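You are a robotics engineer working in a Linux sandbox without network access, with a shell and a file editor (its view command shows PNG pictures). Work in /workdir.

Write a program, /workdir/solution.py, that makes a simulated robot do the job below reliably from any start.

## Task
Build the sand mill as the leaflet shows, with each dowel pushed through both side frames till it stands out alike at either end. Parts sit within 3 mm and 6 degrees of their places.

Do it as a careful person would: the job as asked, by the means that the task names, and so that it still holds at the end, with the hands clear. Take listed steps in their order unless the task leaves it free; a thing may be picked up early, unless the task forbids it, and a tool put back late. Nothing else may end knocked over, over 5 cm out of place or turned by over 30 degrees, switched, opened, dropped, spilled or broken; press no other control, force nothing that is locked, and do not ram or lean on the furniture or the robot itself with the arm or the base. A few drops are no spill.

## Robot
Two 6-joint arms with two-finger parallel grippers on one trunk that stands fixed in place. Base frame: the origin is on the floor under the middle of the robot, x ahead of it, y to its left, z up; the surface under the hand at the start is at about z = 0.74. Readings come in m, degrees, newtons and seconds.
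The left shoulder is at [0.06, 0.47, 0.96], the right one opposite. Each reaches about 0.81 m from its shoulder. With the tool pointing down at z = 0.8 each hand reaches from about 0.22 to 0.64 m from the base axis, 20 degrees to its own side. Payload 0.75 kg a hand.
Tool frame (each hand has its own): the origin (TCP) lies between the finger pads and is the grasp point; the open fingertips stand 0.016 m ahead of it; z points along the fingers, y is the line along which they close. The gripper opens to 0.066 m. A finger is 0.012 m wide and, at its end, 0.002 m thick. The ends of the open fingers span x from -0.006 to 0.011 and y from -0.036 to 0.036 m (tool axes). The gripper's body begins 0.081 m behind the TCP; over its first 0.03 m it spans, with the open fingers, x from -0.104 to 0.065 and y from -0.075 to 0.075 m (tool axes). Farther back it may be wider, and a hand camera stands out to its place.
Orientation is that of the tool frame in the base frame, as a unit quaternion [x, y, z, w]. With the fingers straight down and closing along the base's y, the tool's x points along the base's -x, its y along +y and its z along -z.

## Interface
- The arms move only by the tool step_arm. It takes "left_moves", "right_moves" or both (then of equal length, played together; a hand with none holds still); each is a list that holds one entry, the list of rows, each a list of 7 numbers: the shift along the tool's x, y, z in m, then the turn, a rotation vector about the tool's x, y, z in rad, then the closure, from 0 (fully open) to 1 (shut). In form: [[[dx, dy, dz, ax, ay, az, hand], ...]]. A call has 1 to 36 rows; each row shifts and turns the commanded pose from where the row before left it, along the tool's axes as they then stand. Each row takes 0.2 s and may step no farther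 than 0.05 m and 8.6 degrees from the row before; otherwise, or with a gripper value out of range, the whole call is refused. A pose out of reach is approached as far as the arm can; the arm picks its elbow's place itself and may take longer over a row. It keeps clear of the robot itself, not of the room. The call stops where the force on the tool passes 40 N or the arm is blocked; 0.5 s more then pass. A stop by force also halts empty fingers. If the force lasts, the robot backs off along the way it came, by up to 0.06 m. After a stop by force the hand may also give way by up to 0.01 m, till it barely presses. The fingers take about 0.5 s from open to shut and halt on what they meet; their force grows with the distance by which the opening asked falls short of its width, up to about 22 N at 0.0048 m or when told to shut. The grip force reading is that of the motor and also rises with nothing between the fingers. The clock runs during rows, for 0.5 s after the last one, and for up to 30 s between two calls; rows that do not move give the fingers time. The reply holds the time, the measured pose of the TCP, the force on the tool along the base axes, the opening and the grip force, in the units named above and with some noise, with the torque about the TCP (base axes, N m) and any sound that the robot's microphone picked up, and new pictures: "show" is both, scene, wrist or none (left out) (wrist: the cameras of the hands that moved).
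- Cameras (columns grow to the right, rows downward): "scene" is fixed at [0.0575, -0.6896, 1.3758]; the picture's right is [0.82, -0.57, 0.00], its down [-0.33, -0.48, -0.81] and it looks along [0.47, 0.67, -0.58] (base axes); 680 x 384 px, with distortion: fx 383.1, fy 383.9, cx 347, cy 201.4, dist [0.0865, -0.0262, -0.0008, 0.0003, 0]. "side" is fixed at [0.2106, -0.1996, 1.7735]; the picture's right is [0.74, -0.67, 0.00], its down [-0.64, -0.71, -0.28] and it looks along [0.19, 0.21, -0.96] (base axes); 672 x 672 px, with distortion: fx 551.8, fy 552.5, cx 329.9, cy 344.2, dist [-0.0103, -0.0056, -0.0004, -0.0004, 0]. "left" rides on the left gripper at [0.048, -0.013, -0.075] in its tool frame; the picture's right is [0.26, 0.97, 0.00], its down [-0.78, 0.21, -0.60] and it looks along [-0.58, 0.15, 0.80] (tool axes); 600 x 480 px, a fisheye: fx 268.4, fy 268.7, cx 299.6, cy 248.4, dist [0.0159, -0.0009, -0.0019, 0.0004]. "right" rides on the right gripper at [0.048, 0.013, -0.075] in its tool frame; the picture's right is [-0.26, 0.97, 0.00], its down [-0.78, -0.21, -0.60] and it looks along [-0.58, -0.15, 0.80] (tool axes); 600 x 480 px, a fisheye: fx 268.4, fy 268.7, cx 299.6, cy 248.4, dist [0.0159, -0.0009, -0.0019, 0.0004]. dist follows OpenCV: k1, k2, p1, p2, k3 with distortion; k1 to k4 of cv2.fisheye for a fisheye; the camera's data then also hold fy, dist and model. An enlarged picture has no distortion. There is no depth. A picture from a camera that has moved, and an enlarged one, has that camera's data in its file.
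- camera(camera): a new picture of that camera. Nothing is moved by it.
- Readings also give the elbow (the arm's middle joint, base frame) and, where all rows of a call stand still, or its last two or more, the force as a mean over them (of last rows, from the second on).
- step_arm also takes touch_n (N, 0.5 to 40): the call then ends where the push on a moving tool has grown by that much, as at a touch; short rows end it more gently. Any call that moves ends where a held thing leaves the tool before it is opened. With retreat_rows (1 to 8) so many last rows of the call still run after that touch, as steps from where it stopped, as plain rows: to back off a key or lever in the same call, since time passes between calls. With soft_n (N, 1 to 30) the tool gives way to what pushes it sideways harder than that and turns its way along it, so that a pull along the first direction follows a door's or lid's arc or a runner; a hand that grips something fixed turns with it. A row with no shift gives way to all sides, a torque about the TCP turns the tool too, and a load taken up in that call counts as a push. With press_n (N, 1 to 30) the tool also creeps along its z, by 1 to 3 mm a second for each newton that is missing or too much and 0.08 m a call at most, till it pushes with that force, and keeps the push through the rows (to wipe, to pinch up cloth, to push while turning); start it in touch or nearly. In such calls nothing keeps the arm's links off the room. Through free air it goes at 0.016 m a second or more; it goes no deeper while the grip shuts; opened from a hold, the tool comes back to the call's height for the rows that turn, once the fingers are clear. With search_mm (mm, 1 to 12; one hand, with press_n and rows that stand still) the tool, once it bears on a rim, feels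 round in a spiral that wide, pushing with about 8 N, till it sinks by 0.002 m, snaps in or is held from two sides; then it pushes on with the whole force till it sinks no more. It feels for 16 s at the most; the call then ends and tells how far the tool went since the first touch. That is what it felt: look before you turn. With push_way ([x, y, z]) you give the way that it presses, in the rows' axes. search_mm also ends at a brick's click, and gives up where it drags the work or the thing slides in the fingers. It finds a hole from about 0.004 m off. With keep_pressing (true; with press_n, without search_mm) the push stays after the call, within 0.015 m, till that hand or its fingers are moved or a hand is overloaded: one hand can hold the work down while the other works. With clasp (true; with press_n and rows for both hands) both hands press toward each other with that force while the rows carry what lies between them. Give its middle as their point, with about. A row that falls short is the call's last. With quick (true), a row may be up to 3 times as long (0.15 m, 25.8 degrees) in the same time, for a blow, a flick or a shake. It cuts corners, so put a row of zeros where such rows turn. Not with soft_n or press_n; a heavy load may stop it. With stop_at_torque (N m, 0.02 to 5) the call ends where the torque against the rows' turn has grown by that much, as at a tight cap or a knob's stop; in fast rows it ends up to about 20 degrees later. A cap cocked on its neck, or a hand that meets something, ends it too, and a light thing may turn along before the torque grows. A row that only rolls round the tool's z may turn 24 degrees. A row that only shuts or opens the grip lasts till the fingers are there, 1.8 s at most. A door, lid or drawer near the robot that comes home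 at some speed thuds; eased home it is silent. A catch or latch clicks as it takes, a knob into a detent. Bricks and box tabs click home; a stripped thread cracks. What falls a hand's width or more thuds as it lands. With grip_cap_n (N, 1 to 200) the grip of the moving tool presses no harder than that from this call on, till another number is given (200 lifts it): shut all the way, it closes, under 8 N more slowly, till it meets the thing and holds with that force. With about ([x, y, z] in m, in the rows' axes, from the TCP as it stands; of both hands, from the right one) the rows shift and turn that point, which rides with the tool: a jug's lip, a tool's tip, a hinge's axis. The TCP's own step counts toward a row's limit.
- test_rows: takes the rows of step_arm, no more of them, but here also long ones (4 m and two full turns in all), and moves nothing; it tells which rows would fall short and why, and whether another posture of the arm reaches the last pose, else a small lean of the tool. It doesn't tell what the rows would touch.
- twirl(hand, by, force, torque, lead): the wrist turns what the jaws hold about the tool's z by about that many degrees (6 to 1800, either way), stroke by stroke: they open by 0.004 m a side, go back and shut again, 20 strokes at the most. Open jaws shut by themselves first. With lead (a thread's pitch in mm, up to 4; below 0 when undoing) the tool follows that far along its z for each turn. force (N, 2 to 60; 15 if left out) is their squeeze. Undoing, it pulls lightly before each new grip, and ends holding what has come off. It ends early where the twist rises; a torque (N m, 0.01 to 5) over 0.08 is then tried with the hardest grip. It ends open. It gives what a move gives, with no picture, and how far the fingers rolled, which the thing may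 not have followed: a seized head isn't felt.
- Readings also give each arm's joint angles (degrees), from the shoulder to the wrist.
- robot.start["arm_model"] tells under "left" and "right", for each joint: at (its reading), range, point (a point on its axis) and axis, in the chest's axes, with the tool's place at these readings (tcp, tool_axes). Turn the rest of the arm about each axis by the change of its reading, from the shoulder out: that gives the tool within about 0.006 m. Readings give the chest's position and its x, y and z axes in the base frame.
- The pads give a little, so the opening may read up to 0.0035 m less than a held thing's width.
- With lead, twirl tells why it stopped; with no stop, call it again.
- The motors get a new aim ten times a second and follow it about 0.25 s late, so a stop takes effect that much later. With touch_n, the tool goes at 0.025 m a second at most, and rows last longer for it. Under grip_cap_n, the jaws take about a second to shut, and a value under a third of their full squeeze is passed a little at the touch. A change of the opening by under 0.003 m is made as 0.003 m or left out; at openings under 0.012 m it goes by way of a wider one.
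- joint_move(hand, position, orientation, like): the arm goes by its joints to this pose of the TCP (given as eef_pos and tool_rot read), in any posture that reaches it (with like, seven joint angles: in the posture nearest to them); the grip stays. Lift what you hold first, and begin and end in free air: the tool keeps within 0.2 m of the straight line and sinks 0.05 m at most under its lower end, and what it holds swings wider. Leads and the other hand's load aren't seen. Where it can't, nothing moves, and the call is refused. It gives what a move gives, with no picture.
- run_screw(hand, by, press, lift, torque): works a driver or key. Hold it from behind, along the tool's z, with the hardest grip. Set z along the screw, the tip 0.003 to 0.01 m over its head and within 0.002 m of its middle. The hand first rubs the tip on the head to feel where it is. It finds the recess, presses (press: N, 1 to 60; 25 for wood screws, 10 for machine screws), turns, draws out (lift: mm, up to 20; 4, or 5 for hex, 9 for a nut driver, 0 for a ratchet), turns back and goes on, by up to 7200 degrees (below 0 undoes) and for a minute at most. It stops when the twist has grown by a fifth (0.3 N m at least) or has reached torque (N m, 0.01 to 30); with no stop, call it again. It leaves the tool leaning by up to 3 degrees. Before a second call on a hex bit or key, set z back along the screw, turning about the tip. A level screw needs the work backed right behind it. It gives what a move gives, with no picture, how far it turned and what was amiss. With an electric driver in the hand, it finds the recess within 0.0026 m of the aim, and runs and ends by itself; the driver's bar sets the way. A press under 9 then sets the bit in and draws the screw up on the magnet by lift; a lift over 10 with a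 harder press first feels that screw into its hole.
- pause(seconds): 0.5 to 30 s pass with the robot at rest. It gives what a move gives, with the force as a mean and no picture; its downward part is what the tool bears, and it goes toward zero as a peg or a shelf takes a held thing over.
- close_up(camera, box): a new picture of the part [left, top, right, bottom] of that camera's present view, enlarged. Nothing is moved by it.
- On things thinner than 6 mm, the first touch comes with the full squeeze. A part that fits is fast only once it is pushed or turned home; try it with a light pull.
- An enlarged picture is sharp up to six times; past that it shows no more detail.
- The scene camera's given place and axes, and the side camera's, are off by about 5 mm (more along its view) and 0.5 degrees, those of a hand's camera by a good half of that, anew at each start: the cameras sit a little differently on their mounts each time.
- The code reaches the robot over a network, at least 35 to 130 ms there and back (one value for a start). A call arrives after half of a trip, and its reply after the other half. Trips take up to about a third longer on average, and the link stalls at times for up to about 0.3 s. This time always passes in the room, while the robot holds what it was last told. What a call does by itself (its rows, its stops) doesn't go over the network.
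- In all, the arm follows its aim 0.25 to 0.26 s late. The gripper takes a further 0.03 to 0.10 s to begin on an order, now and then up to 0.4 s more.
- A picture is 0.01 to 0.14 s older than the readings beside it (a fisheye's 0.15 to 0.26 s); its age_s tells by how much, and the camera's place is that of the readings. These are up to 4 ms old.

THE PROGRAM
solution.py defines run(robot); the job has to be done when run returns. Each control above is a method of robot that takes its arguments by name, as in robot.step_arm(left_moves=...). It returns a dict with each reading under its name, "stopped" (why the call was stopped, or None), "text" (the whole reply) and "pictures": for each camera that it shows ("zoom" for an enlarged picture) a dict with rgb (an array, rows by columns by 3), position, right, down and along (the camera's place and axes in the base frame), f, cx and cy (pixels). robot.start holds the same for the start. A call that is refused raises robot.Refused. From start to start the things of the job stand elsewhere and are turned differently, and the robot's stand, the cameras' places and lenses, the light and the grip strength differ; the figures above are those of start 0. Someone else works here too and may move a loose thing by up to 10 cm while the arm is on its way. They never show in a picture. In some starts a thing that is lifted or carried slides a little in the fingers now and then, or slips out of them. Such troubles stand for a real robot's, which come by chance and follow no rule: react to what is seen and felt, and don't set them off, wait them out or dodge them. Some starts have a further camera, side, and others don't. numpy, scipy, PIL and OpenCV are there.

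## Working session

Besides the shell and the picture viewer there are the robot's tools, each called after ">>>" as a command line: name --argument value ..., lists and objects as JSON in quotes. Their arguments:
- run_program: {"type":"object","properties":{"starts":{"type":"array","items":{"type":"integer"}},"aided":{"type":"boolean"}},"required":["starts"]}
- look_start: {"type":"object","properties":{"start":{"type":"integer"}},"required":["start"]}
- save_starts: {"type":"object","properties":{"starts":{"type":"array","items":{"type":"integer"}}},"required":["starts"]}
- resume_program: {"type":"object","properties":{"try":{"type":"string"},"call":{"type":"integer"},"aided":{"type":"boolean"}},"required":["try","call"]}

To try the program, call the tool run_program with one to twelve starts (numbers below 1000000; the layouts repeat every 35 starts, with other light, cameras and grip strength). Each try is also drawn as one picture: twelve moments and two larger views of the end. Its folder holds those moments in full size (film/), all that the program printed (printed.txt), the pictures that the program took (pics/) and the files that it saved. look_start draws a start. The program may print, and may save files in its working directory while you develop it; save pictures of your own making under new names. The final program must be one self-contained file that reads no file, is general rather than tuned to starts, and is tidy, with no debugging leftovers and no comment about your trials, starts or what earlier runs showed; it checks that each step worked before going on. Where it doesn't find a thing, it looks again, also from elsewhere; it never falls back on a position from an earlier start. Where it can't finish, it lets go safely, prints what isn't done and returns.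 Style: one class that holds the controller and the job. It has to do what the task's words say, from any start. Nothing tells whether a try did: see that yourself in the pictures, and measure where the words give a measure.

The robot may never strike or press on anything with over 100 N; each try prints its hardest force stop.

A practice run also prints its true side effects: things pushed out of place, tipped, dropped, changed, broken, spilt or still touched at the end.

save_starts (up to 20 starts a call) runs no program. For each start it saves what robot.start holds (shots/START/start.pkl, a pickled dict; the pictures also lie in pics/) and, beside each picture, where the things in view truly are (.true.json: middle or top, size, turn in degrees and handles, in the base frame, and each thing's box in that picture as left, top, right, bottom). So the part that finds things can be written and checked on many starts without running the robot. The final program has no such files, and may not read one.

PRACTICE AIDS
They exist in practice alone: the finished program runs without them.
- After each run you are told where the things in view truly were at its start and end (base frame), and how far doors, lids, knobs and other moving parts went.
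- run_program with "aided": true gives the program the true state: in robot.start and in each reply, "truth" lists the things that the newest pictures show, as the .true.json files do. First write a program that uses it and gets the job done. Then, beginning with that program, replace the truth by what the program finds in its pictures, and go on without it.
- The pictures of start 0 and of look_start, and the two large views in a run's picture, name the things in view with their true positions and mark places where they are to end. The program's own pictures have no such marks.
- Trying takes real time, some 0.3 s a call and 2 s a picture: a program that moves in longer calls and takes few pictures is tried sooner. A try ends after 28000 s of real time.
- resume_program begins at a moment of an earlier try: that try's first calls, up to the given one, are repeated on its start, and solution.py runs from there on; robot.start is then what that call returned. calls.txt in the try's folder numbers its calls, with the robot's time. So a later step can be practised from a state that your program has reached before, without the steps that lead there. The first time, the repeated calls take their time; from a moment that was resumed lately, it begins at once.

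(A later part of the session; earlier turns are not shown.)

```bash
cd /workdir; mkdir -p dev; cat > dev/kin.py <<'EOF'
import numpy as np, pickle
from scipy.spatial.transform import Rotation as Rot
np.set_printoptions(precision=4,suppress=True,linewidth=200)
D=np.radians
SH={'left':np.array([.06,.47,.96]),'right':np.array([.06,-.47,.96])}
SG={'left':np.array([-1,1,1,-1,1,-1.]),'right':np.ones(6)}
LO=D([-175,-104,2,-175,-105,-175]);HI=D([175,70,178,175,126,175])
def rx(a): c,s=np.cos(a),np.sin(a);return np.array([[1,0,0],[0,c,-s],[0,s,c]])
def ry(a): c,s=np.cos(a),np.sin(a);return np.array([[c,0,s],[0,1,0],[-s,0,c]])
def rz(a): c,s=np.cos(a),np.sin(a);return np.array([[c,-s,0],[s,c,0],[0,0,1]])
def pose(p=(0,0,0),R=np.eye(3)):
    T=np.eye(4);T[:3,:3]=R;T[:3,3]=p;return T
def inv(T): return pose(-T[:3,:3].T@T[:3,3],T[:3,:3].T)
def rv(R): return Rot.from_matrix(R).as_rotvec()
def ex(v): return Rot.from_rotvec(v).as_matrix()
def chain(h,q):
    R1=rz(q[0]);R2=R1@ry(q[1]);R3=R2@ry(q[2]);R4=R3@rz(q[3]);R5=R4@ry(q[4]);R6=R5@rz(q[5])
    s=SH[h];e=s+R2@[.05955,0,.3];w=e+R3[:,2]*.3;t=w+R6[:,2]*.1997
    return np.array([s,s,e,w,w,w]),np.array([R1[:,2],R2[:,1],R3[:,1],R4[:,2],R5[:,1],R6[:,2]]),pose(t,R6)
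def fk(h,q): return chain(h,q)[2]
def jac(h,q):
    P,A,T=chain(h,q);return np.vstack([np.cross(A,T[:3,3]-P).T,A.T])
def ik(h,T,near=None,check=True):
    w=T[:3,3]-T[:3,2]*.1997-SH[h]
    q0=np.arctan2(w[1],w[0]);r=np.hypot(w[0],w[1]);d=np.hypot(r,w[2]);L=np.hypot(.05955,.3);b=np.arctan2(.05955,.3)
    c=(d*d-L*L-.09)/(2*L*.3)
    if abs(c)>1: return None
    g=np.arccos(c);q2=g+b;q1=np.arctan2(r,w[2])-np.arctan2(.3*np.sin(g),L+.3*np.cos(g))-b
    M=(rz(q0)@ry(q1+q2)).T@T[:3,:3]
    sols=[]
    for sg in(1,-1):
        q=np.array([q0,q1,q2,np.arctan2(sg*M[1,2],sg*M[0,2]),sg*np.arccos(np.clip(M[2,2],-1,1)),np.arctan2(sg*M[2,1],-sg*M[2,0])])
        if not check or (np.all(q>=LO) and np.all(q<=HI)): sols.append(q)
    if not sols: return None
    if near is None: return sols[0]
    return min(sols,key=lambda q:np.abs(q-near).sum())
def read_q(r,h): return D(np.delete(r[h+'_joint angles'],2))*SG[h]
def read_T(r,h): return pose(r[h+'_eef_pos'],Rot.from_quat(r[h+'_tool_rot']).as_matrix())
def cam_T(p): 
    R=np.array([p['right'],p['down'],p['along']]).T;return pose(p['position'],Rot.from_matrix(R).as_matrix())
def cam_mount(h):
    s=1 if h=='left' else -1
    R=np.array([[.26*s,.97,0],[-.78,.21*s,-.6],[-.58,.15*s,.8]]).T
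    return pose([.048,-.013*s,-.075],Rot.from_matrix(R).as_matrix())
DOWN=np.diag([-1.,1,-1])
class Arm:
    def __init__(s,robot):
        s.robot=robot;s.r=robot.start
        s.cmd={h:read_T(s.r,h) for h in SH};s.grip={h:0. if s.r[h+'_opening']>.065 else 1. for h in SH};s.log=[]
    def q(s,h): return read_q(s.r,h)
    def T(s,h): return read_T(s.r,h)
    def send(s,h,Ts,grips=None,**k):
        for i in range(0,len(Ts),36):
            rows=[]
            for j,T in enumerate(Ts[i:i+36]):
                d=inv(s.cmd[h])@T;s.cmd[h]=T
                if grips is not None: s.grip[h]=grips[i+j]
                rows.append([*map(float,d[:3,3]),*map(float,rv(d[:3,:3])),float(s.grip[h])])
            s.r=s.robot.step_arm(**{h+'_moves':[rows]},**k)
            if s.r['stopped']: print('STOP',s.r['stopped']);break
        return s.r
    def line(s,h,T,v=.03,w=7,hold=0,**k):
        A=s.cmd[h];r=rv(A[:3,:3].T@T[:3,:3]);n=int(max(1,np.ceil(np.linalg.norm(T[:3,3]-A[:3,3])/v),np.ceil(np.linalg.norm(r)/D(w))))
        return s.send(h,[pose(A[:3,3]+(T[:3,3]-A[:3,3])*f,A[:3,:3]@ex(r*f)) for f in np.arange(1,n+1)/n]+[T]*hold,**k)
    def joints(s,h,T,hold=0,**k):
        a=ik(h,s.cmd[h],s.q(h),False);b=ik(h,T,a)
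        n=1
        while True:
            Ts=[fk(h,a+(b-a)*f) for f in np.arange(n+1)/n]
            ds=[inv(x)@y for x,y in zip(Ts,Ts[1:])]
            if max(np.linalg.norm(d[:3,3]) for d in ds)<.035 and max(np.linalg.norm(rv(d[:3,:3])) for d in ds)<D(8) and np.abs(b-a).max()/n<D(9): break
            n+=1
        return s.send(h,Ts[1:]+[T]*hold,**k)
    def jaw(s,h,g,n=1,**k): return s.send(h,[s.cmd[h]]*n,[g]*n,**k)
    def snap(s,cam,box=None,tag=''):
        r=s.robot.camera(camera=cam) if box is None else s.robot.close_up(camera=cam,box=[int(b) for b in box])
        p=dict(list(r['pictures'].values())[0]);p.update(cam=cam,tag=tag,read={k:v for k,v in s.r.items() if k not in('pictures','text')},cmd=dict(s.cmd))
        s.log.append(p);return p
    def save(s,n='log.pkl'): pickle.dump(s.log,open(n,'wb'))
def project(p,X,T=None):
    import cv2
    T=cam_T(p) if T is None else T
    c=(np.atleast_2d(X)-T[:3,3])@T[:3,:3]
    k=p.get('dist');m=p.get('model')
    if m=='fisheye':
        r=np.hypot(c[:,0],c[:,1]);th=np.arctan2(r,c[:,2]);t2=th*th
        xy=c[:,:2]*(th*(1+t2*(k[0]+t2*(k[1]+t2*(k[2]+t2*k[3]))))/np.maximum(r,1e-9))[:,None]
    else:
        xy=c[:,:2]/c[:,2:]
        if m=='radial':
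            x,y=xy.T;r2=x*x+y*y;g=1+r2*(k[0]+r2*(k[1]+r2*k[4]))
            xy=np.c_[x*g+2*k[2]*x*y+k[3]*(r2+2*x*x),y*g+k[2]*(r2+2*y*y)+2*k[3]*x*y]
    return xy*[p['f'],p.get('fy',p['f'])]+[p['cx'],p['cy']]
def box_of(p,X,half,T=None):
    u=project(p,X,T)[0];return [u[0]-half,u[1]-half,u[0]+half,u[1]+half]
EOF
cat > solution.py <<'EOF'
import sys;sys.path.insert(0,'/workdir/dev')
from kin import *
def run(robot):
    a=Arm(robot);P=robot.start['pictures']
    for h in SH: print(h,inv(a.T(h))@cam_T(P[h]), fk(h,a.q(h))-a.T(h))
    # left camera looks at the right gripper
    a.joints('left',pose([.3,.33,1.05],DOWN))
    a.joints('right',pose([.33,-.03,.95],DOWN))
    C=pose([.33,.24,1.02],np.array([[-1,0,0],[0,0,-1],[0,-1,0.]]).T)
    C=C@pose(R=rx(D(-15)))
    TL=C@inv(cam_mount('left'))
    for roll in (180,0,90,-90):
        TL=C@pose(R=rz(D(roll)))@inv(cam_mount('left'));print(roll,ik('left',TL),TL)
        if ik('left',TL) is not None: break
    a.joints('left',TL,hold=2)
    for yaw,g in((0,0),(90,0),(90,.5),(90,1),(-90,1),(-90,0),(45,0)):
        a.joints('right',pose([.33,-.03,.95],rz(D(yaw))@DOWN),hold=1);a.jaw('right',g,4)
        p=a.snap('left',tag=f'grip {yaw} {g}')
        a.snap('left',box_of(p,[.33,-.03,1.02],125),tag=f'grip {yaw} {g}')
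        a.snap('left',box_of(p,[.33,-.03,.985],60),tag=f'grip {yaw} {g}')
        a.snap('right',tag=f'own {yaw} {g}')
        a.snap('scene',box_of(P['scene'],[.33,-.03,1.02],60),tag=f'grip {yaw} {g}')
    a.save()
EOF
```

```text
(no output)
```

>>> run_program --starts '[1]'

```text
start 1: the program ran to its end; ended at 38 s after 52 calls; force stops 0; side effects: none; picture: runs/006_start1/film.png
truly, at the start (base frame, m): mill base middle [0.551, 0.055, 0.749], turned 22.0 degrees; catch tray middle [0.323, 0.088, 0.753], turned -179.0 degrees; side frame middle [0.58, 0.267, 0.836], turned -95.0 degrees; side frame middle [0.526, 0.272, 0.836], turned -95.0 degrees; paddle wheel middle [0.383, -0.029, 0.768], turned 46.0 degrees; paddle wheel middle [0.472, -0.129, 0.768], turned 159.0 degrees; dowel middle [0.336, -0.123, 0.755], turned -95.0 degrees; dowel middle [0.332, -0.167, 0.755], turned -95.0 degrees; dowel middle [0.328, -0.211, 0.755], turned -95.0 degrees; dowel middle [0.324, -0.254, 0.755], turned -95.0 degrees; top deck middle [0.605, -0.207, 0.755], turned -86.0 degrees; sand hopper middle [0.356, 0.23, 0.762], turned -140.0 degrees; sand sieve middle [0.38, 0.38, 0.75], turned 150.0 degrees; dowel rest middle [0.33, -0.188, 0.748], turned -95.0 degrees; wheel cradle middle [0.455, -0.27, 0.745], turned -90.0 degrees; deck rest middle [0.605, -0.207, 0.746], turned -86.0 degrees
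truly, at the end (base frame, m): mill base middle [0.551, 0.055, 0.749], turned 22.0 degrees; catch tray middle [0.323, 0.088, 0.753], turned -179.0 degrees; side frame middle [0.58, 0.267, 0.836], turned -95.0 degrees; side frame middle [0.526, 0.272, 0.836], turned -95.0 degrees; paddle wheel middle [0.383, -0.029, 0.768], turned 46.0 degrees; paddle wheel middle [0.472, -0.129, 0.768], turned 159.0 degrees; dowel middle [0.336, -0.123, 0.755], turned -95.0 degrees; dowel middle [0.332, -0.167, 0.755], turned -95.0 degrees; dowel middle [0.328, -0.211, 0.755], turned -95.0 degrees; dowel middle [0.324, -0.254, 0.755], turned -95.0 degrees; top deck middle [0.605, -0.207, 0.755], turned -86.0 degrees; sand hopper middle [0.356, 0.23, 0.762], turned -140.0 degrees; sand sieve middle [0.38, 0.38, 0.75], turned 150.0 degrees; dowel rest middle [0.33, -0.188, 0.748], turned -95.0 degrees; wheel cradle middle [0.455, -0.27, 0.745], turned -90.0 degrees; frame rack middle [0.553, 0.27, 0.749], turned -95.0 degrees
left [[ 0.2549 -0.7772 -0.5754  0.0483]
 [ 0.967   0.2035  0.1536 -0.0126]
 [-0.0023 -0.5955  0.8034 -0.075 ]
 [ 0.      0.      0.      1.    ]] [[ 0.      0.0015 -0.0021 -0.0001]
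 [ 0.0015 -0.      0.002  -0.0001]
 [ 0.0021  0.002   0.     -0.0003]
 [ 0.      0.      0.      0.    ]]
right [[-0.2574 -0.7762 -0.5755  0.0478]
 [ 0.9663 -0.2071 -0.1529  0.0134]
 [-0.0005 -0.5955  0.8034 -0.0759]
 [ 0.      0.      0.      1.    ]] [[-0.      0.0005  0.0004  0.0001]
 [ 0.0005  0.      0.0016  0.0002]
 [-0.0004  0.0016 -0.      0.0003]
 [ 0.      0.      0.      0.    ]]
180 [-0.6178 -0.0218  1.9771 -0.7047  0.8907  1.5859] [[ 0.2577  0.9662  0.0024  0.3304]
 [ 0.7588 -0.2009 -0.6196  0.1545]
 [-0.5982  0.1615 -0.7849  0.9919]
 [ 0.      0.      0.      1.    ]]
```

```bash
cd /workdir; cat > dev/mont.py <<'EOF'
import sys,cv2,numpy as np,glob
def mont(ims,cols,out,cell=None,gamma=1):
    ims=[cv2.imread(i) if isinstance(i,str) else i for i in ims]
    if cell: ims=[cv2.resize(i,None,fx=cell/max(i.shape[:2]),fy=cell/max(i.shape[:2]),interpolation=cv2.INTER_AREA if cell<max(i.shape[:2]) else cv2.INTER_CUBIC) for i in ims]
    h=max(i.shape[0] for i in ims);w=max(i.shape[1] for i in ims)
    W=np.zeros((h*-(-len(ims)//cols),w*cols,3),np.uint8)
    for k,i in enumerate(ims): W[k//cols*h:k//cols*h+i.shape[0],k%cols*w:k%cols*w+i.shape[1]]=i
    if gamma!=1: W=(255*(W/255.)**gamma).astype(np.uint8)
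    cv2.imwrite(out,W)
if __name__=='__main__':
    run=glob.glob(f'/workdir/runs/{int(sys.argv[1]):03d}_*')[0]
    fs=[glob.glob(f'{run}/pics/{int(n):03d}_*.png')[0] for n in sys.argv[2].split(',')]
    mont(fs,int(sys.argv[3]),'/workdir/tmp/a.png',int(sys.argv[4]) if len(sys.argv)>4 else None,float(sys.argv[5]) if len(sys.argv)>5 else 1)
EOF
python3 dev/mont.py 6 2,7,17,3,8,18,4,14,19 3 600 .6
```

```text
Traceback (most recent call last):
  File "/workdir/dev/mont.py", line 12, in <module>
    fs=[glob.glob(f'{run}/pics/{int(n):03d}_*.png')[0] for n in sys.argv[2].split(',')]
        ~~~~~~~~~~~~~~~~~~~~~~~~~~~~~~~~~~~~~~~~~~~^^^
IndexError: list index out of range
```

View /workdir/tmp/a.png

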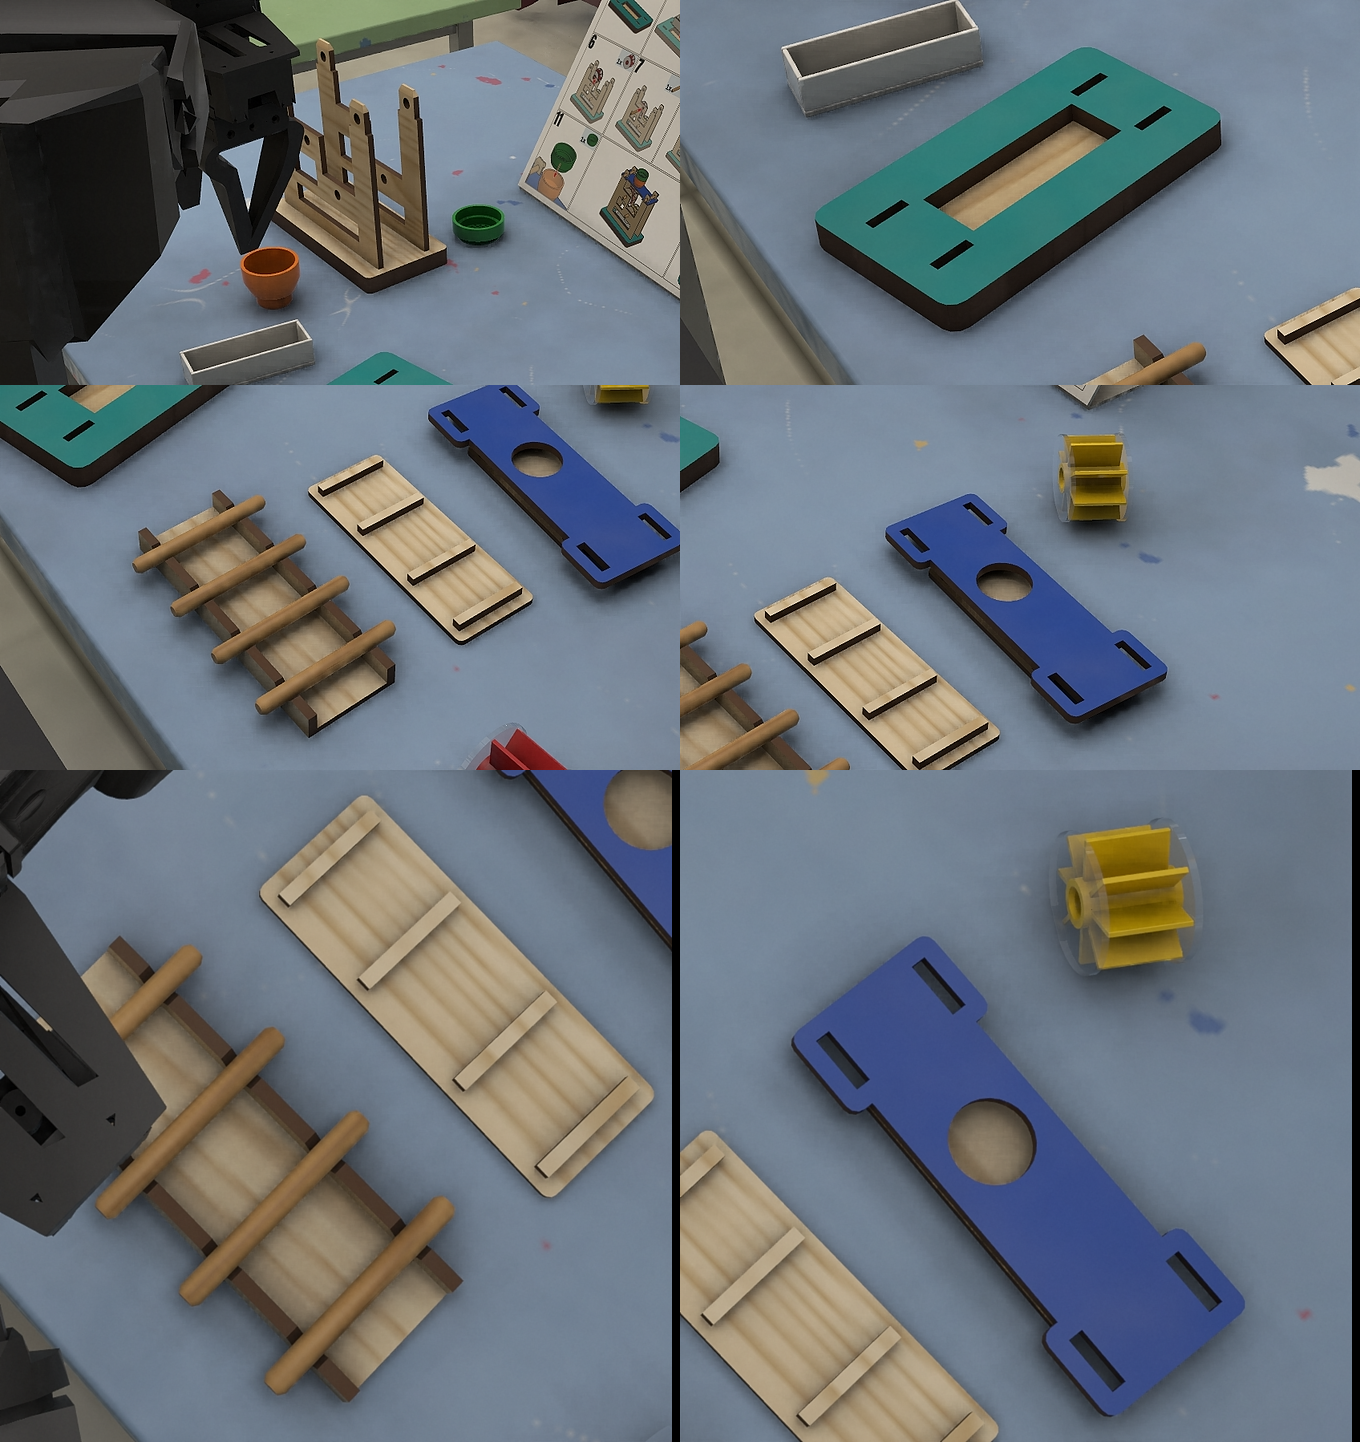

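```bash
cd /workdir; ls runs/006_start1/pics | grep png | head -12; sed -i "s|    fs=\[glob.glob.*|    al=[f for f in sorted(glob.glob(f'{run}/pics/*.png')) if '/000_' not in f];fs=[al[int(n)] for n in sys.argv[2].split(',')]|" dev/mont.py; python3 dev/mont.py 6 1,6,16,2,7,17,3,13,18 3 600 .6
```

```text
000_left.png
000_right.png
000_scene.png
000_side.png
007_left.png
008_zoom.png
009_zoom.png
010_right.png
011_zoom.png
015_left.png
016_zoom.png
017_zoom.png
```

View /workdir/tmp/a.png

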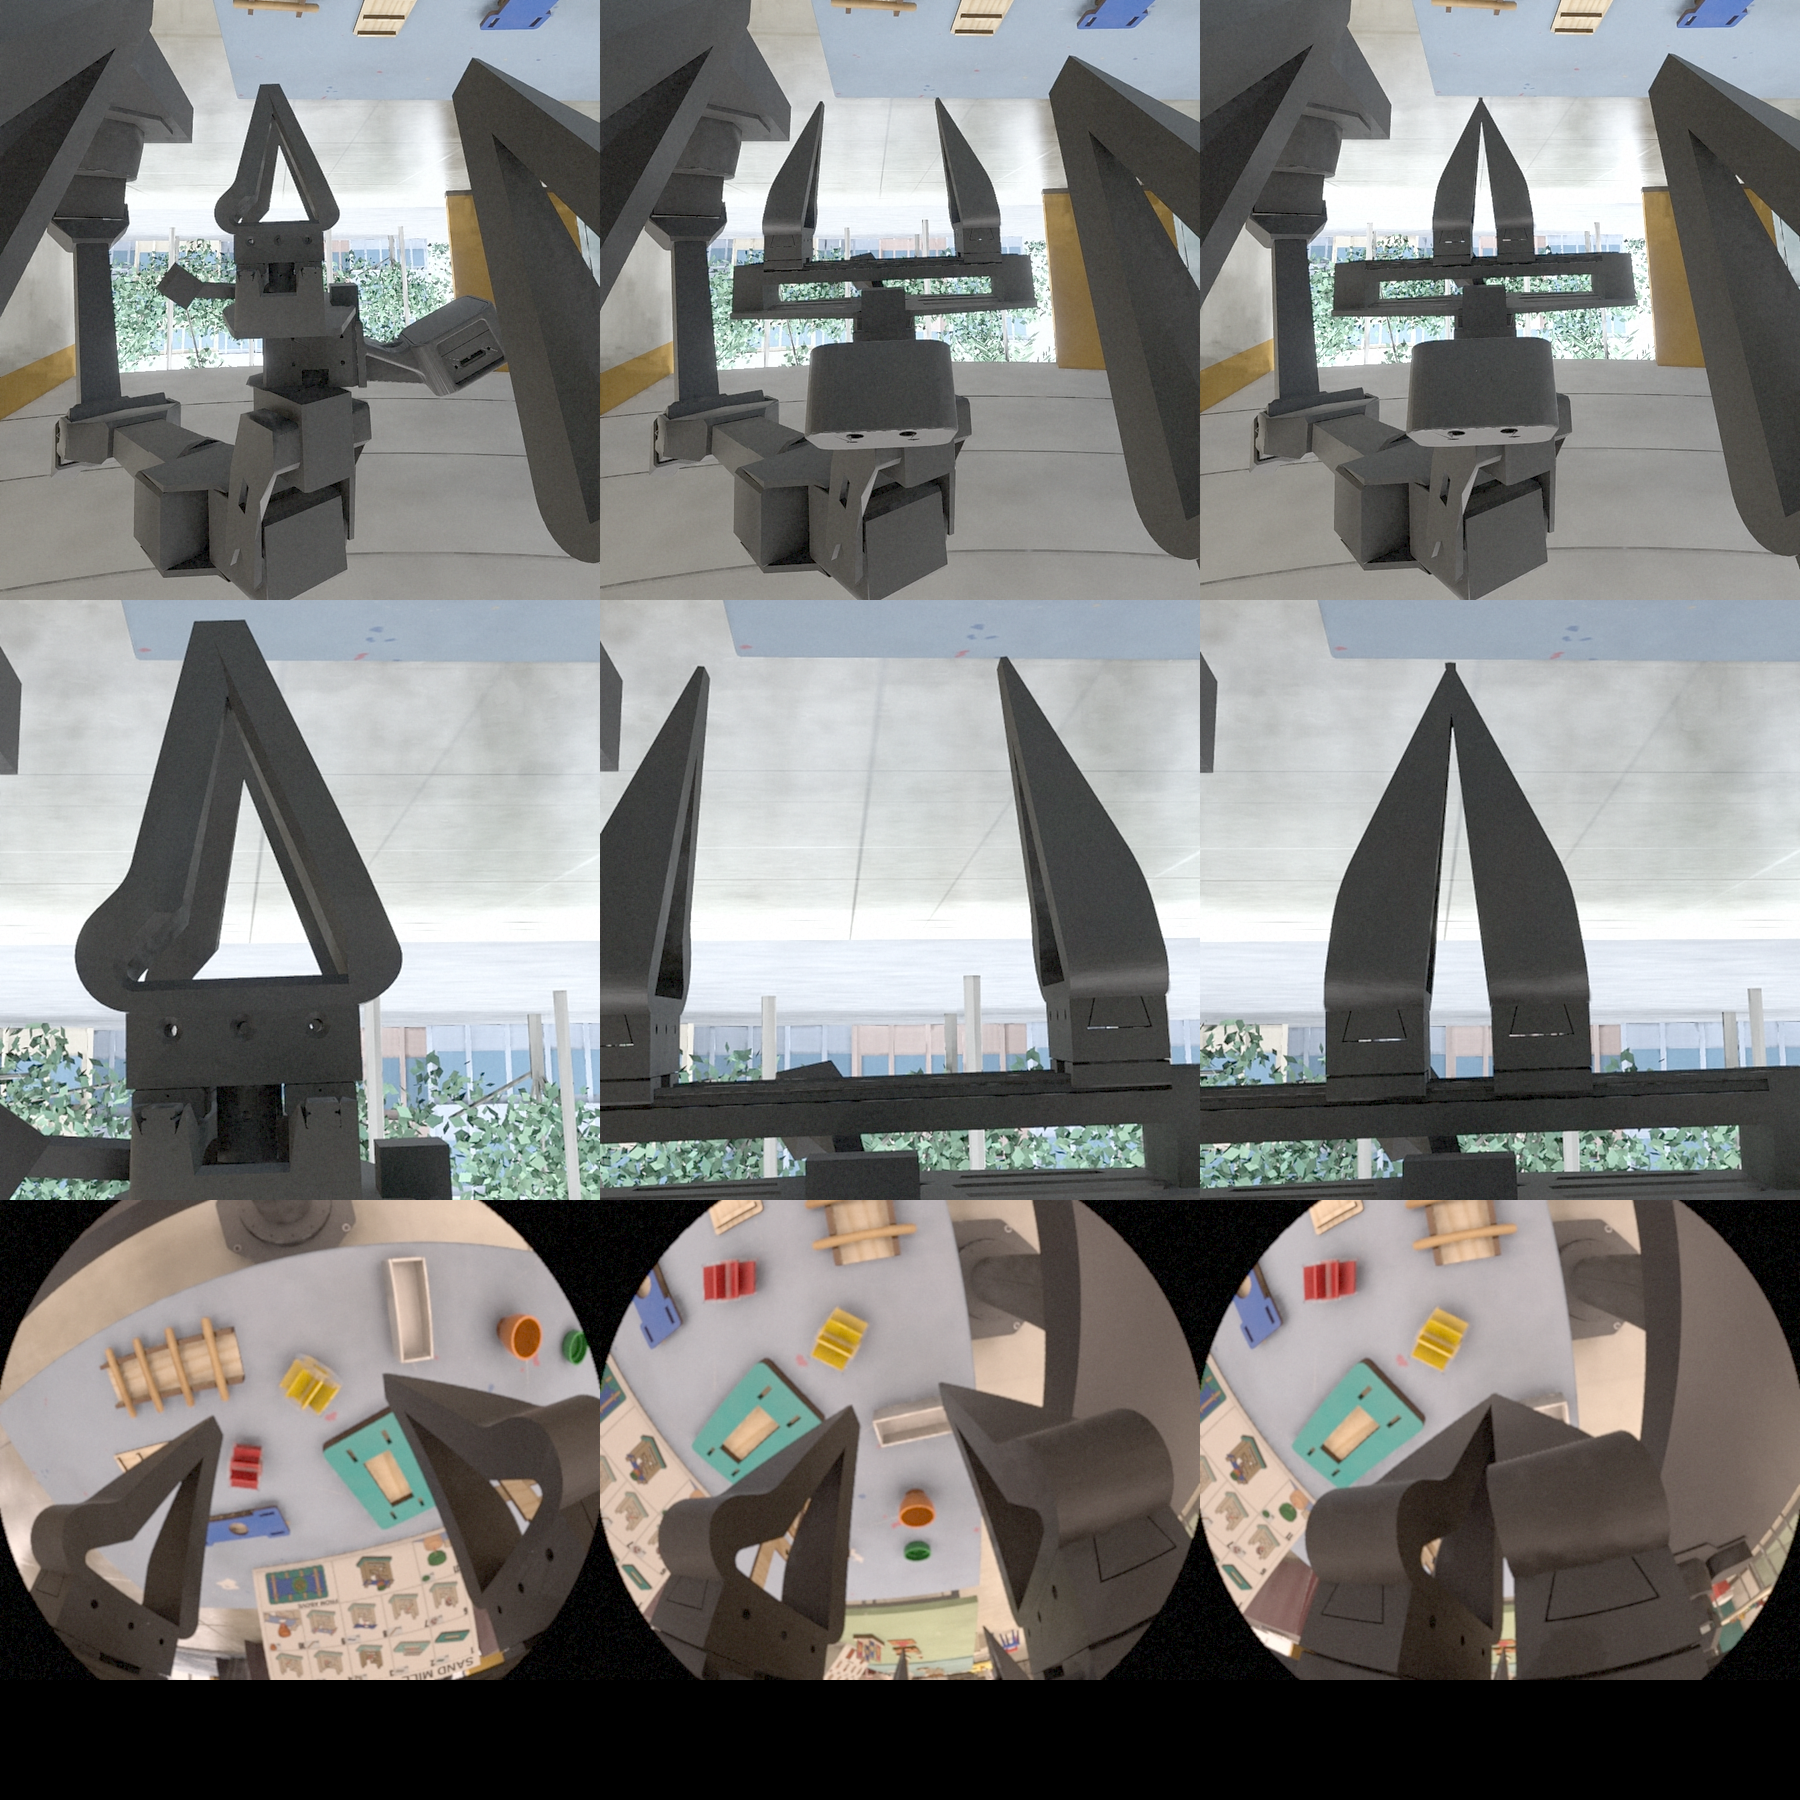

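```bash
cd /workdir; cat >> dev/kin.py <<'EOF'
def tool(az,tilt,roll=0):
    """fingers lean toward azimuth az by tilt; roll 0: camera side up/forward"""
    return rz(D(az))@ry(-D(tilt))@np.diag([1.,-1,-1])@rz(D(roll))
def view_pose(h,X,dist,R):
    ray=np.array([-.1,0,1.]);ray/=np.linalg.norm(ray)
    return pose(np.array(X)-R@(cam_mount(h)[:3,3]+ray*dist),R)
EOF
cat > solution.py <<'EOF'
import sys;sys.path.insert(0,'/workdir/dev')
from kin import *
def run(robot):
    a=Arm(robot);P=robot.start['pictures']
    def look(h,X,dist,az,tilt,roll,halves,tag):
        T=view_pose(h,X,dist,tool(az,tilt,roll))
        if ik(h,T) is None: print('no',tag,az,tilt,roll);return
        a.joints(h,T,hold=2)
        p=a.snap(h,tag=tag)
        for hf in halves: a.snap(h,box_of(p,X,hf),tag=tag)
        return p
    # layout 1 only: a survey for measuring the parts
    a.joints('right',pose([.3,-.3,1.05],DOWN))
    F=[.526,.272,.84]
    look('left',F,.26,-15,60,180,[110],'frame')
    p=a.log[-2]
    for dy,dz in((.074,.06),(-.074,.06),(.074,-.06),(-.074,-.06),(0,0)): a.snap('left',box_of(p,[.526+dy*.087,.272+dy,.84+dz],50),tag='frame')
    look('left',F,.26,-40,55,180,[110],'frame')
    look('left',[.55,.27,.84],.26,-20,15,180,[110],'frame')
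    look('left',[.356,.23,.762],.19,-40,0,180,[50],'hopper')
    look('left',[.356,.23,.762],.19,-40,50,180,[50],'hopper')
    look('left',[.38,.38,.75],.19,-40,0,180,[50],'sieve')
    look('left',[.38,.38,.75],.21,-90,50,180,[50],'sieve')
    look('left',[.323,.088,.753],.19,-90,0,180,[85],'tray')
    look('left',[.323,.088,.753],.21,-90,45,180,[85],'tray')
    look('left',[.551,.055,.758],.27,-68,25,180,[110],'base')
    a.joints('left',pose([.3,.3,1.05],DOWN))
    look('right',[.383,-.029,.768],.2,46,0,180,[50],'yellow')
    look('right',[.472,-.129,.768],.2,69,50,180,[50],'red')
    look('right',[.472,-.129,.768],.2,69,0,180,[50],'red')
    look('right',[.33,-.188,.755],.22,0,0,180,[110,40],'dowels')
    look('right',[.33,-.188,.755],.22,85,45,180,[110,40],'dowels')
    look('right',[.605,-.207,.758],.25,10,15,180,[110],'deck')
    look('right',[.605,-.207,.758],.25,30,50,180,[110],'deck')
    look('right',[.455,-.27,.745],.22,0,0,180,[110],'cradle')
    a.snap('right',[0,0,600,480]);a.snap('right',[200,0,400,40])
    a.joints('right',pose([.3,-.3,1.05],DOWN))
    for X,hf in(([.551,.055,.758],62),([.55,.27,.83],70),([.605,-.207,.758],60)):
        for c in('side','scene'): a.snap(c,box_of(P[c],X,hf),tag=c)
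    a.save()
    for i,p in enumerate(a.log): print(i,p['tag'],p['f'])
EOF
```

```text
(no output)
```

>>> run_program --starts '[1]'

```text
start 1: the program crashed; ended at 6 s after 4 calls; force stops 0; side effects: none; picture: runs/007_start1/film.png
truly, at the start (base frame, m): mill base middle [0.551, 0.055, 0.749], turned 22.0 degrees; catch tray middle [0.323, 0.088, 0.753], turned -179.0 degrees; side frame middle [0.58, 0.267, 0.836], turned -95.0 degrees; side frame middle [0.526, 0.272, 0.836], turned -95.0 degrees; paddle wheel middle [0.383, -0.029, 0.768], turned 46.0 degrees; paddle wheel middle [0.472, -0.129, 0.768], turned 159.0 degrees; dowel middle [0.336, -0.123, 0.755], turned -95.0 degrees; dowel middle [0.332, -0.167, 0.755], turned -95.0 degrees; dowel middle [0.328, -0.211, 0.755], turned -95.0 degrees; dowel middle [0.324, -0.254, 0.755], turned -95.0 degrees; top deck middle [0.605, -0.207, 0.755], turned -86.0 degrees; sand hopper middle [0.356, 0.23, 0.762], turned -140.0 degrees; sand sieve middle [0.38, 0.38, 0.75], turned 150.0 degrees; dowel rest middle [0.33, -0.188, 0.748], turned -95.0 degrees; wheel cradle middle [0.455, -0.27, 0.745], turned -90.0 degrees; deck rest middle [0.605, -0.207, 0.746], turned -86.0 degrees
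truly, at the end (base frame, m): mill base middle [0.551, 0.055, 0.749], turned 22.0 degrees; catch tray middle [0.323, 0.088, 0.753], turned -179.0 degrees; side frame middle [0.58, 0.267, 0.836], turned -95.0 degrees; side frame middle [0.526, 0.272, 0.836], turned -95.0 degrees; paddle wheel middle [0.383, -0.029, 0.768], turned 46.0 degrees; paddle wheel middle [0.472, -0.129, 0.768], turned 159.0 degrees; dowel middle [0.336, -0.123, 0.755], turned -95.0 degrees; dowel middle [0.332, -0.167, 0.755], turned -95.0 degrees; dowel middle [0.328, -0.211, 0.755], turned -95.0 degrees; dowel middle [0.324, -0.254, 0.755], turned -95.0 degrees; top deck middle [0.605, -0.207, 0.755], turned -86.0 degrees; sand hopper middle [0.356, 0.23, 0.762], turned -140.0 degrees; sand sieve middle [0.38, 0.38, 0.75], turned 150.0 degrees; frame rack middle [0.553, 0.27, 0.749], turned -95.0 degrees; dowel rest middle [0.33, -0.188, 0.748], turned -95.0 degrees; wheel cradle middle [0.455, -0.27, 0.745], turned -90.0 degrees
Traceback (most recent call last):
  File "solution.py", line 15, in run
    look('left',F,.26,-15,60,180,[110],'frame')
    ~~~~^^^^^^^^^^^^^^^^^^^^^^^^^^^^^^^^^^^^^^^
  File "solution.py", line 10, in look
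    for hf in halves: a.snap(h,box_of(p,X,hf),tag=tag)
                      ~~~~~~^^^^^^^^^^^^^^^^^^^^^^^^^^
  File "/workdir/dev/kin.py", line 76, in snap
    r=s.robot.camera(camera=cam) if box is None else s.robot.close_up(camera=cam,box=[int(b) for b in box])
                                                     ~~~~~~~~~~~~~~~~^^^^^^^^^^^^^^^^^^^^^^^^^^^^^^^^^^^^^^
Refused: -8 is not a number from 0 to 480
```

```bash
cd /workdir; sed -i 's|u=project(p,X,T)\[0\];return .*|u=np.clip(project(p,X,T)[0],half,np.array(p["rgb"].shape[1::-1])-half);return [u[0]-half,u[1]-half,u[0]+half,u[1]+half]|' dev/kin.py; tail -2 dev/kin.py
```

```text
    ray=np.array([-.1,0,1.]);ray/=np.linalg.norm(ray)
    return pose(np.array(X)-R@(cam_mount(h)[:3,3]+ray*dist),R)
```

>>> run_program --starts '[1]'

```text
start 1: the program ran to its end; ended at 74 s after 72 calls; force stops 0; side effects: none; picture: runs/008_start1/film.png
truly, at the start (base frame, m): mill base middle [0.551, 0.055, 0.749], turned 22.0 degrees; catch tray middle [0.323, 0.088, 0.753], turned -179.0 degrees; side frame middle [0.58, 0.267, 0.836], turned -95.0 degrees; side frame middle [0.526, 0.272, 0.836], turned -95.0 degrees; paddle wheel middle [0.383, -0.029, 0.768], turned 46.0 degrees; paddle wheel middle [0.472, -0.129, 0.768], turned 159.0 degrees; dowel middle [0.336, -0.123, 0.755], turned -95.0 degrees; dowel middle [0.332, -0.167, 0.755], turned -95.0 degrees; dowel middle [0.328, -0.211, 0.755], turned -95.0 degrees; dowel middle [0.324, -0.254, 0.755], turned -95.0 degrees; top deck middle [0.605, -0.207, 0.755], turned -86.0 degrees; sand hopper middle [0.356, 0.23, 0.762], turned -140.0 degrees; sand sieve middle [0.38, 0.38, 0.75], turned 150.0 degrees; dowel rest middle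 [0.33, -0.188, 0.748], turned -95.0 degrees; wheel cradle middle [0.455, -0.27, 0.745], turned -90.0 degrees; deck rest middle [0.605, -0.207, 0.746], turned -86.0 degrees
truly, at the end (base frame, m): mill base middle [0.551, 0.055, 0.749], turned 22.0 degrees; catch tray middle [0.323, 0.088, 0.753], turned -179.0 degrees; side frame middle [0.58, 0.267, 0.836], turned -95.0 degrees; side frame middle [0.526, 0.272, 0.836], turned -95.0 degrees; paddle wheel middle [0.383, -0.029, 0.768], turned 46.0 degrees; paddle wheel middle [0.472, -0.129, 0.768], turned 159.0 degrees; dowel middle [0.336, -0.123, 0.755], turned -95.0 degrees; dowel middle [0.332, -0.167, 0.755], turned -95.0 degrees; dowel middle [0.328, -0.211, 0.755], turned -95.0 degrees; dowel middle [0.324, -0.254, 0.755], turned -95.0 degrees; top deck middle [0.605, -0.207, 0.755], turned -86.0 degrees; sand hopper middle [0.356, 0.23, 0.762], turned -140.0 degrees; sand sieve middle [0.38, 0.38, 0.75], turned 150.0 degrees; dowel rest middle [0.33, -0.188, 0.748], turned -95.0 degrees; wheel cradle middle [0.455, -0.27, 0.745], turned -90.0 degrees; frame rack middle [0.553, 0.27, 0.749], turned -95.0 degrees
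0 frame 268.4
1 frame 451.2
2 frame 1399.0
3 frame 1172.5
4 frame 799.9
5 frame 736.0
6 frame 1128.2
7 frame 268.4
8 frame 452.0
9 frame 268.4
10 frame 453.0
11 hopper 268.4
12 hopper 1120.1
13 hopper 268.4
14 hopper 1134.3
15 sieve 268.4
16 sieve 1153.1
17 sieve 268.4
18 sieve 1097.6
19 tray 268.4
20 tray 640.5
21 tray 268.4
22 tray 627.1
23 base 268.4
24 base 451.2
25 yellow 268.4
26 yellow 1145.8
27 red 268.4
28 red 1156.3
29 red 268.4
30 red 1132.3
31 dowels 268.4
32 dowels 451.3
33 dowels 1452.4
34 dowels 268.4
35 dowels 451.3
36 dowels 1419.5
37 deck 268.4
38 deck 453.1
39 deck 268.4
40 deck 454.8
41 cradle 268.4
42 cradle 452.2
43  139.9
44  534.0
45 side 4475.6
46 scene 1446.0
47 side 3954.3
48 scene 1279.3
49 side 4623.4
50 scene 1501.5
```

```bash
cd /workdir; python3 dev/mont.py 8 1,8,2,12,14,18,26,28,33,20,43,44 4 480 .8
```

```text
(no output)
```

View /workdir/tmp/a.png

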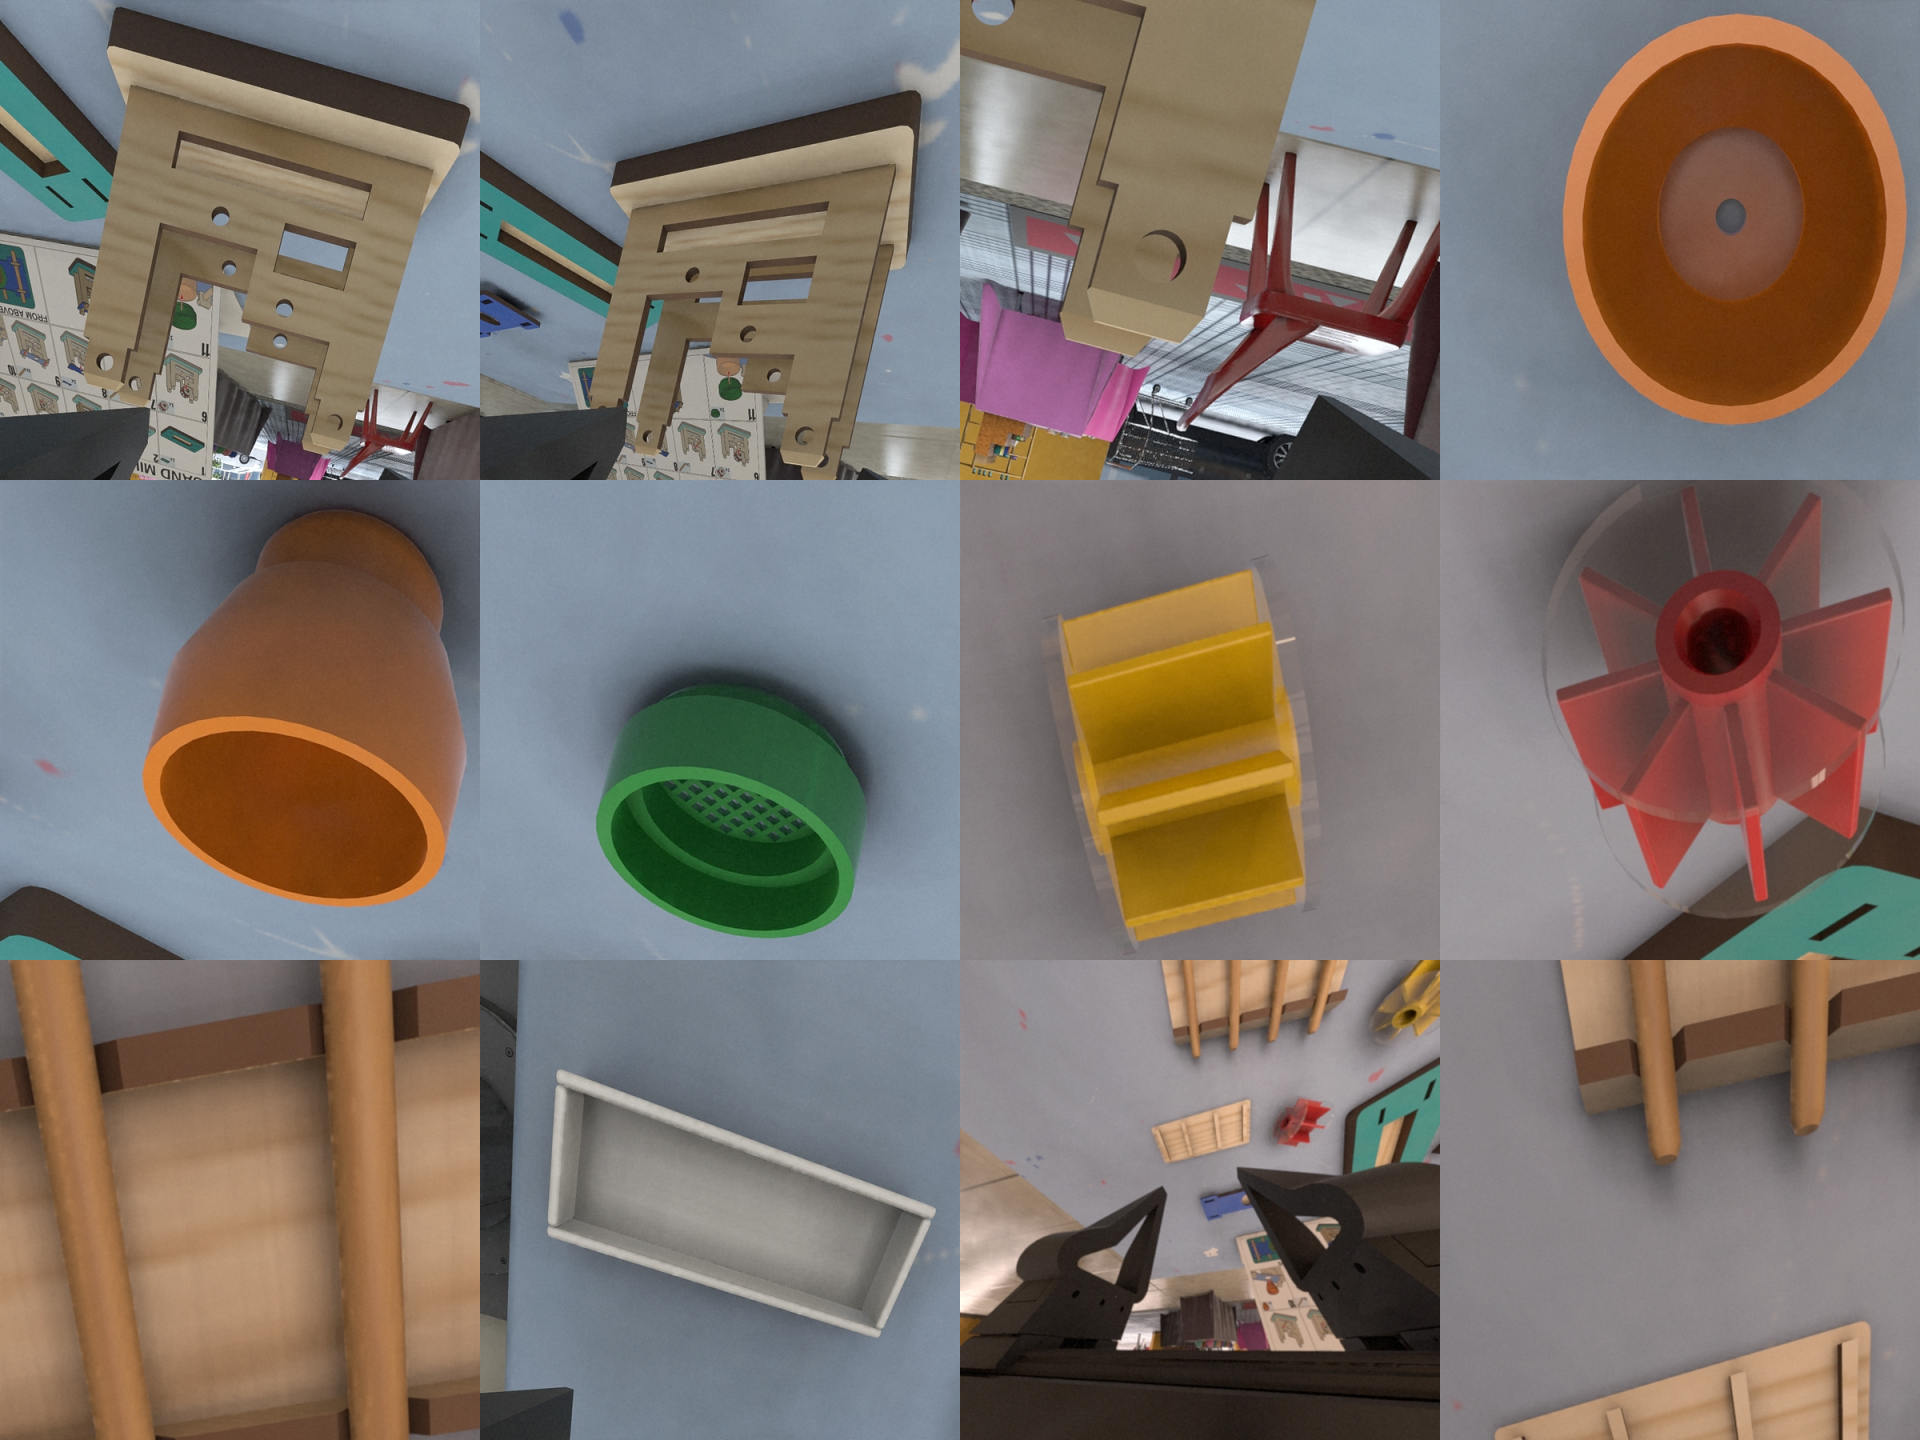

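```bash
cd /workdir; cat > dev/ortho.py <<'EOF'
import sys;sys.path.insert(0,'/workdir/dev')
from kin import *
import cv2
def ortho(p,Tc,Tplane,xr,yr,res=.0002,grid=.01):
    xs=np.arange(xr[0],xr[1],res);ys=np.arange(yr[1],yr[0],-res)
    X,Y=np.meshgrid(xs,ys);W=np.c_[X.ravel(),Y.ravel(),0*X.ravel()]@Tplane[:3,:3].T+Tplane[:3,3]
    u=project(p,W,Tc).astype(np.float32).reshape(*X.shape,2)
    im=cv2.remap(p['rgb'][:,:,::-1].copy(),u[...,0],u[...,1],cv2.INTER_CUBIC)
    ov=im.copy()
    for g in np.arange(np.ceil(xr[0]/grid),xr[1]/grid):
        x=int(round((g*grid-xr[0])/res));cv2.line(ov,(x,0),(x,im.shape[0]),(255,255,255),1);cv2.putText(im,str(int(g*grid*1000)),(x-10,12),0,.4,(0,0,255))
    for g in np.arange(np.ceil(yr[0]/grid),yr[1]/grid):
        y=int(round((yr[1]-g*grid)/res));cv2.line(ov,(0,y),(im.shape[1],y),(255,255,255),1);cv2.putText(im,str(int(g*grid*1000)),(0,y+4),0,.4,(0,0,255))
    return cv2.addWeighted(im,.75,ov,.25,0)
EOF
cat > tmp/o1.py <<'EOF'
import sys;sys.path.insert(0,'/workdir/dev')
from ortho import *
from scipy.optimize import least_squares
L=pickle.load(open('runs/008_start1/log.pkl','rb'));p=L[1]
px=np.array([(131,86),(433,169),(179,131),(371,185),(365,220),(172,167),(160,224),(257,251),(85,340),(368,405)])*1.25
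def pts(d): return np.array([(.09,0),(-.09,0),(d[0],d[1]),(-d[0],d[1]),(-d[0],d[2]),(d[0],d[2]),(d[0],d[3]),(d[4],d[3]),(.09,d[5]),(-.09,d[5])])
Tf=pose([.523,.272,.758],rz(D(-95))@rx(D(90)))
def f(x):
    Tc=cam_T(p)@pose(x[:3],ex(x[3:6]));P=pts(x[6:]);W=np.c_[P,0*P[:,0]]@Tf[:3,:3].T+Tf[:3,3]
    return ((project(p,W,Tc)-px)*np.array([1]*8+[.1,.1])[:,None]).ravel()
s=least_squares(f,np.r_[np.zeros(6),.06,.02,.04,.07,0,.14]);print(s.x,s.fun)
Tc=cam_T(p)@pose(s.x[:3],ex(s.x[3:6]))
cv2.imwrite('tmp/a.png',ortho(p,Tc,Tf,(-.1,.1),(-.01,.18),.00017))
EOF
python3 tmp/o1.py
```

```text
[-0.0108  0.0102  0.0016 -0.0109  0.046  -0.0096  0.0581  0.0167  0.0362  0.0683 -0.001   0.1411] [-0.0145 -0.5992 -0.3938  0.5174  0.1998  0.7181  2.0107 -0.1818 -1.5548 -0.6759 -0.2721  0.214  -0.1237  0.623   0.1657 -0.6195 -0.3134 -0.5408  0.0248  0.5071]
```

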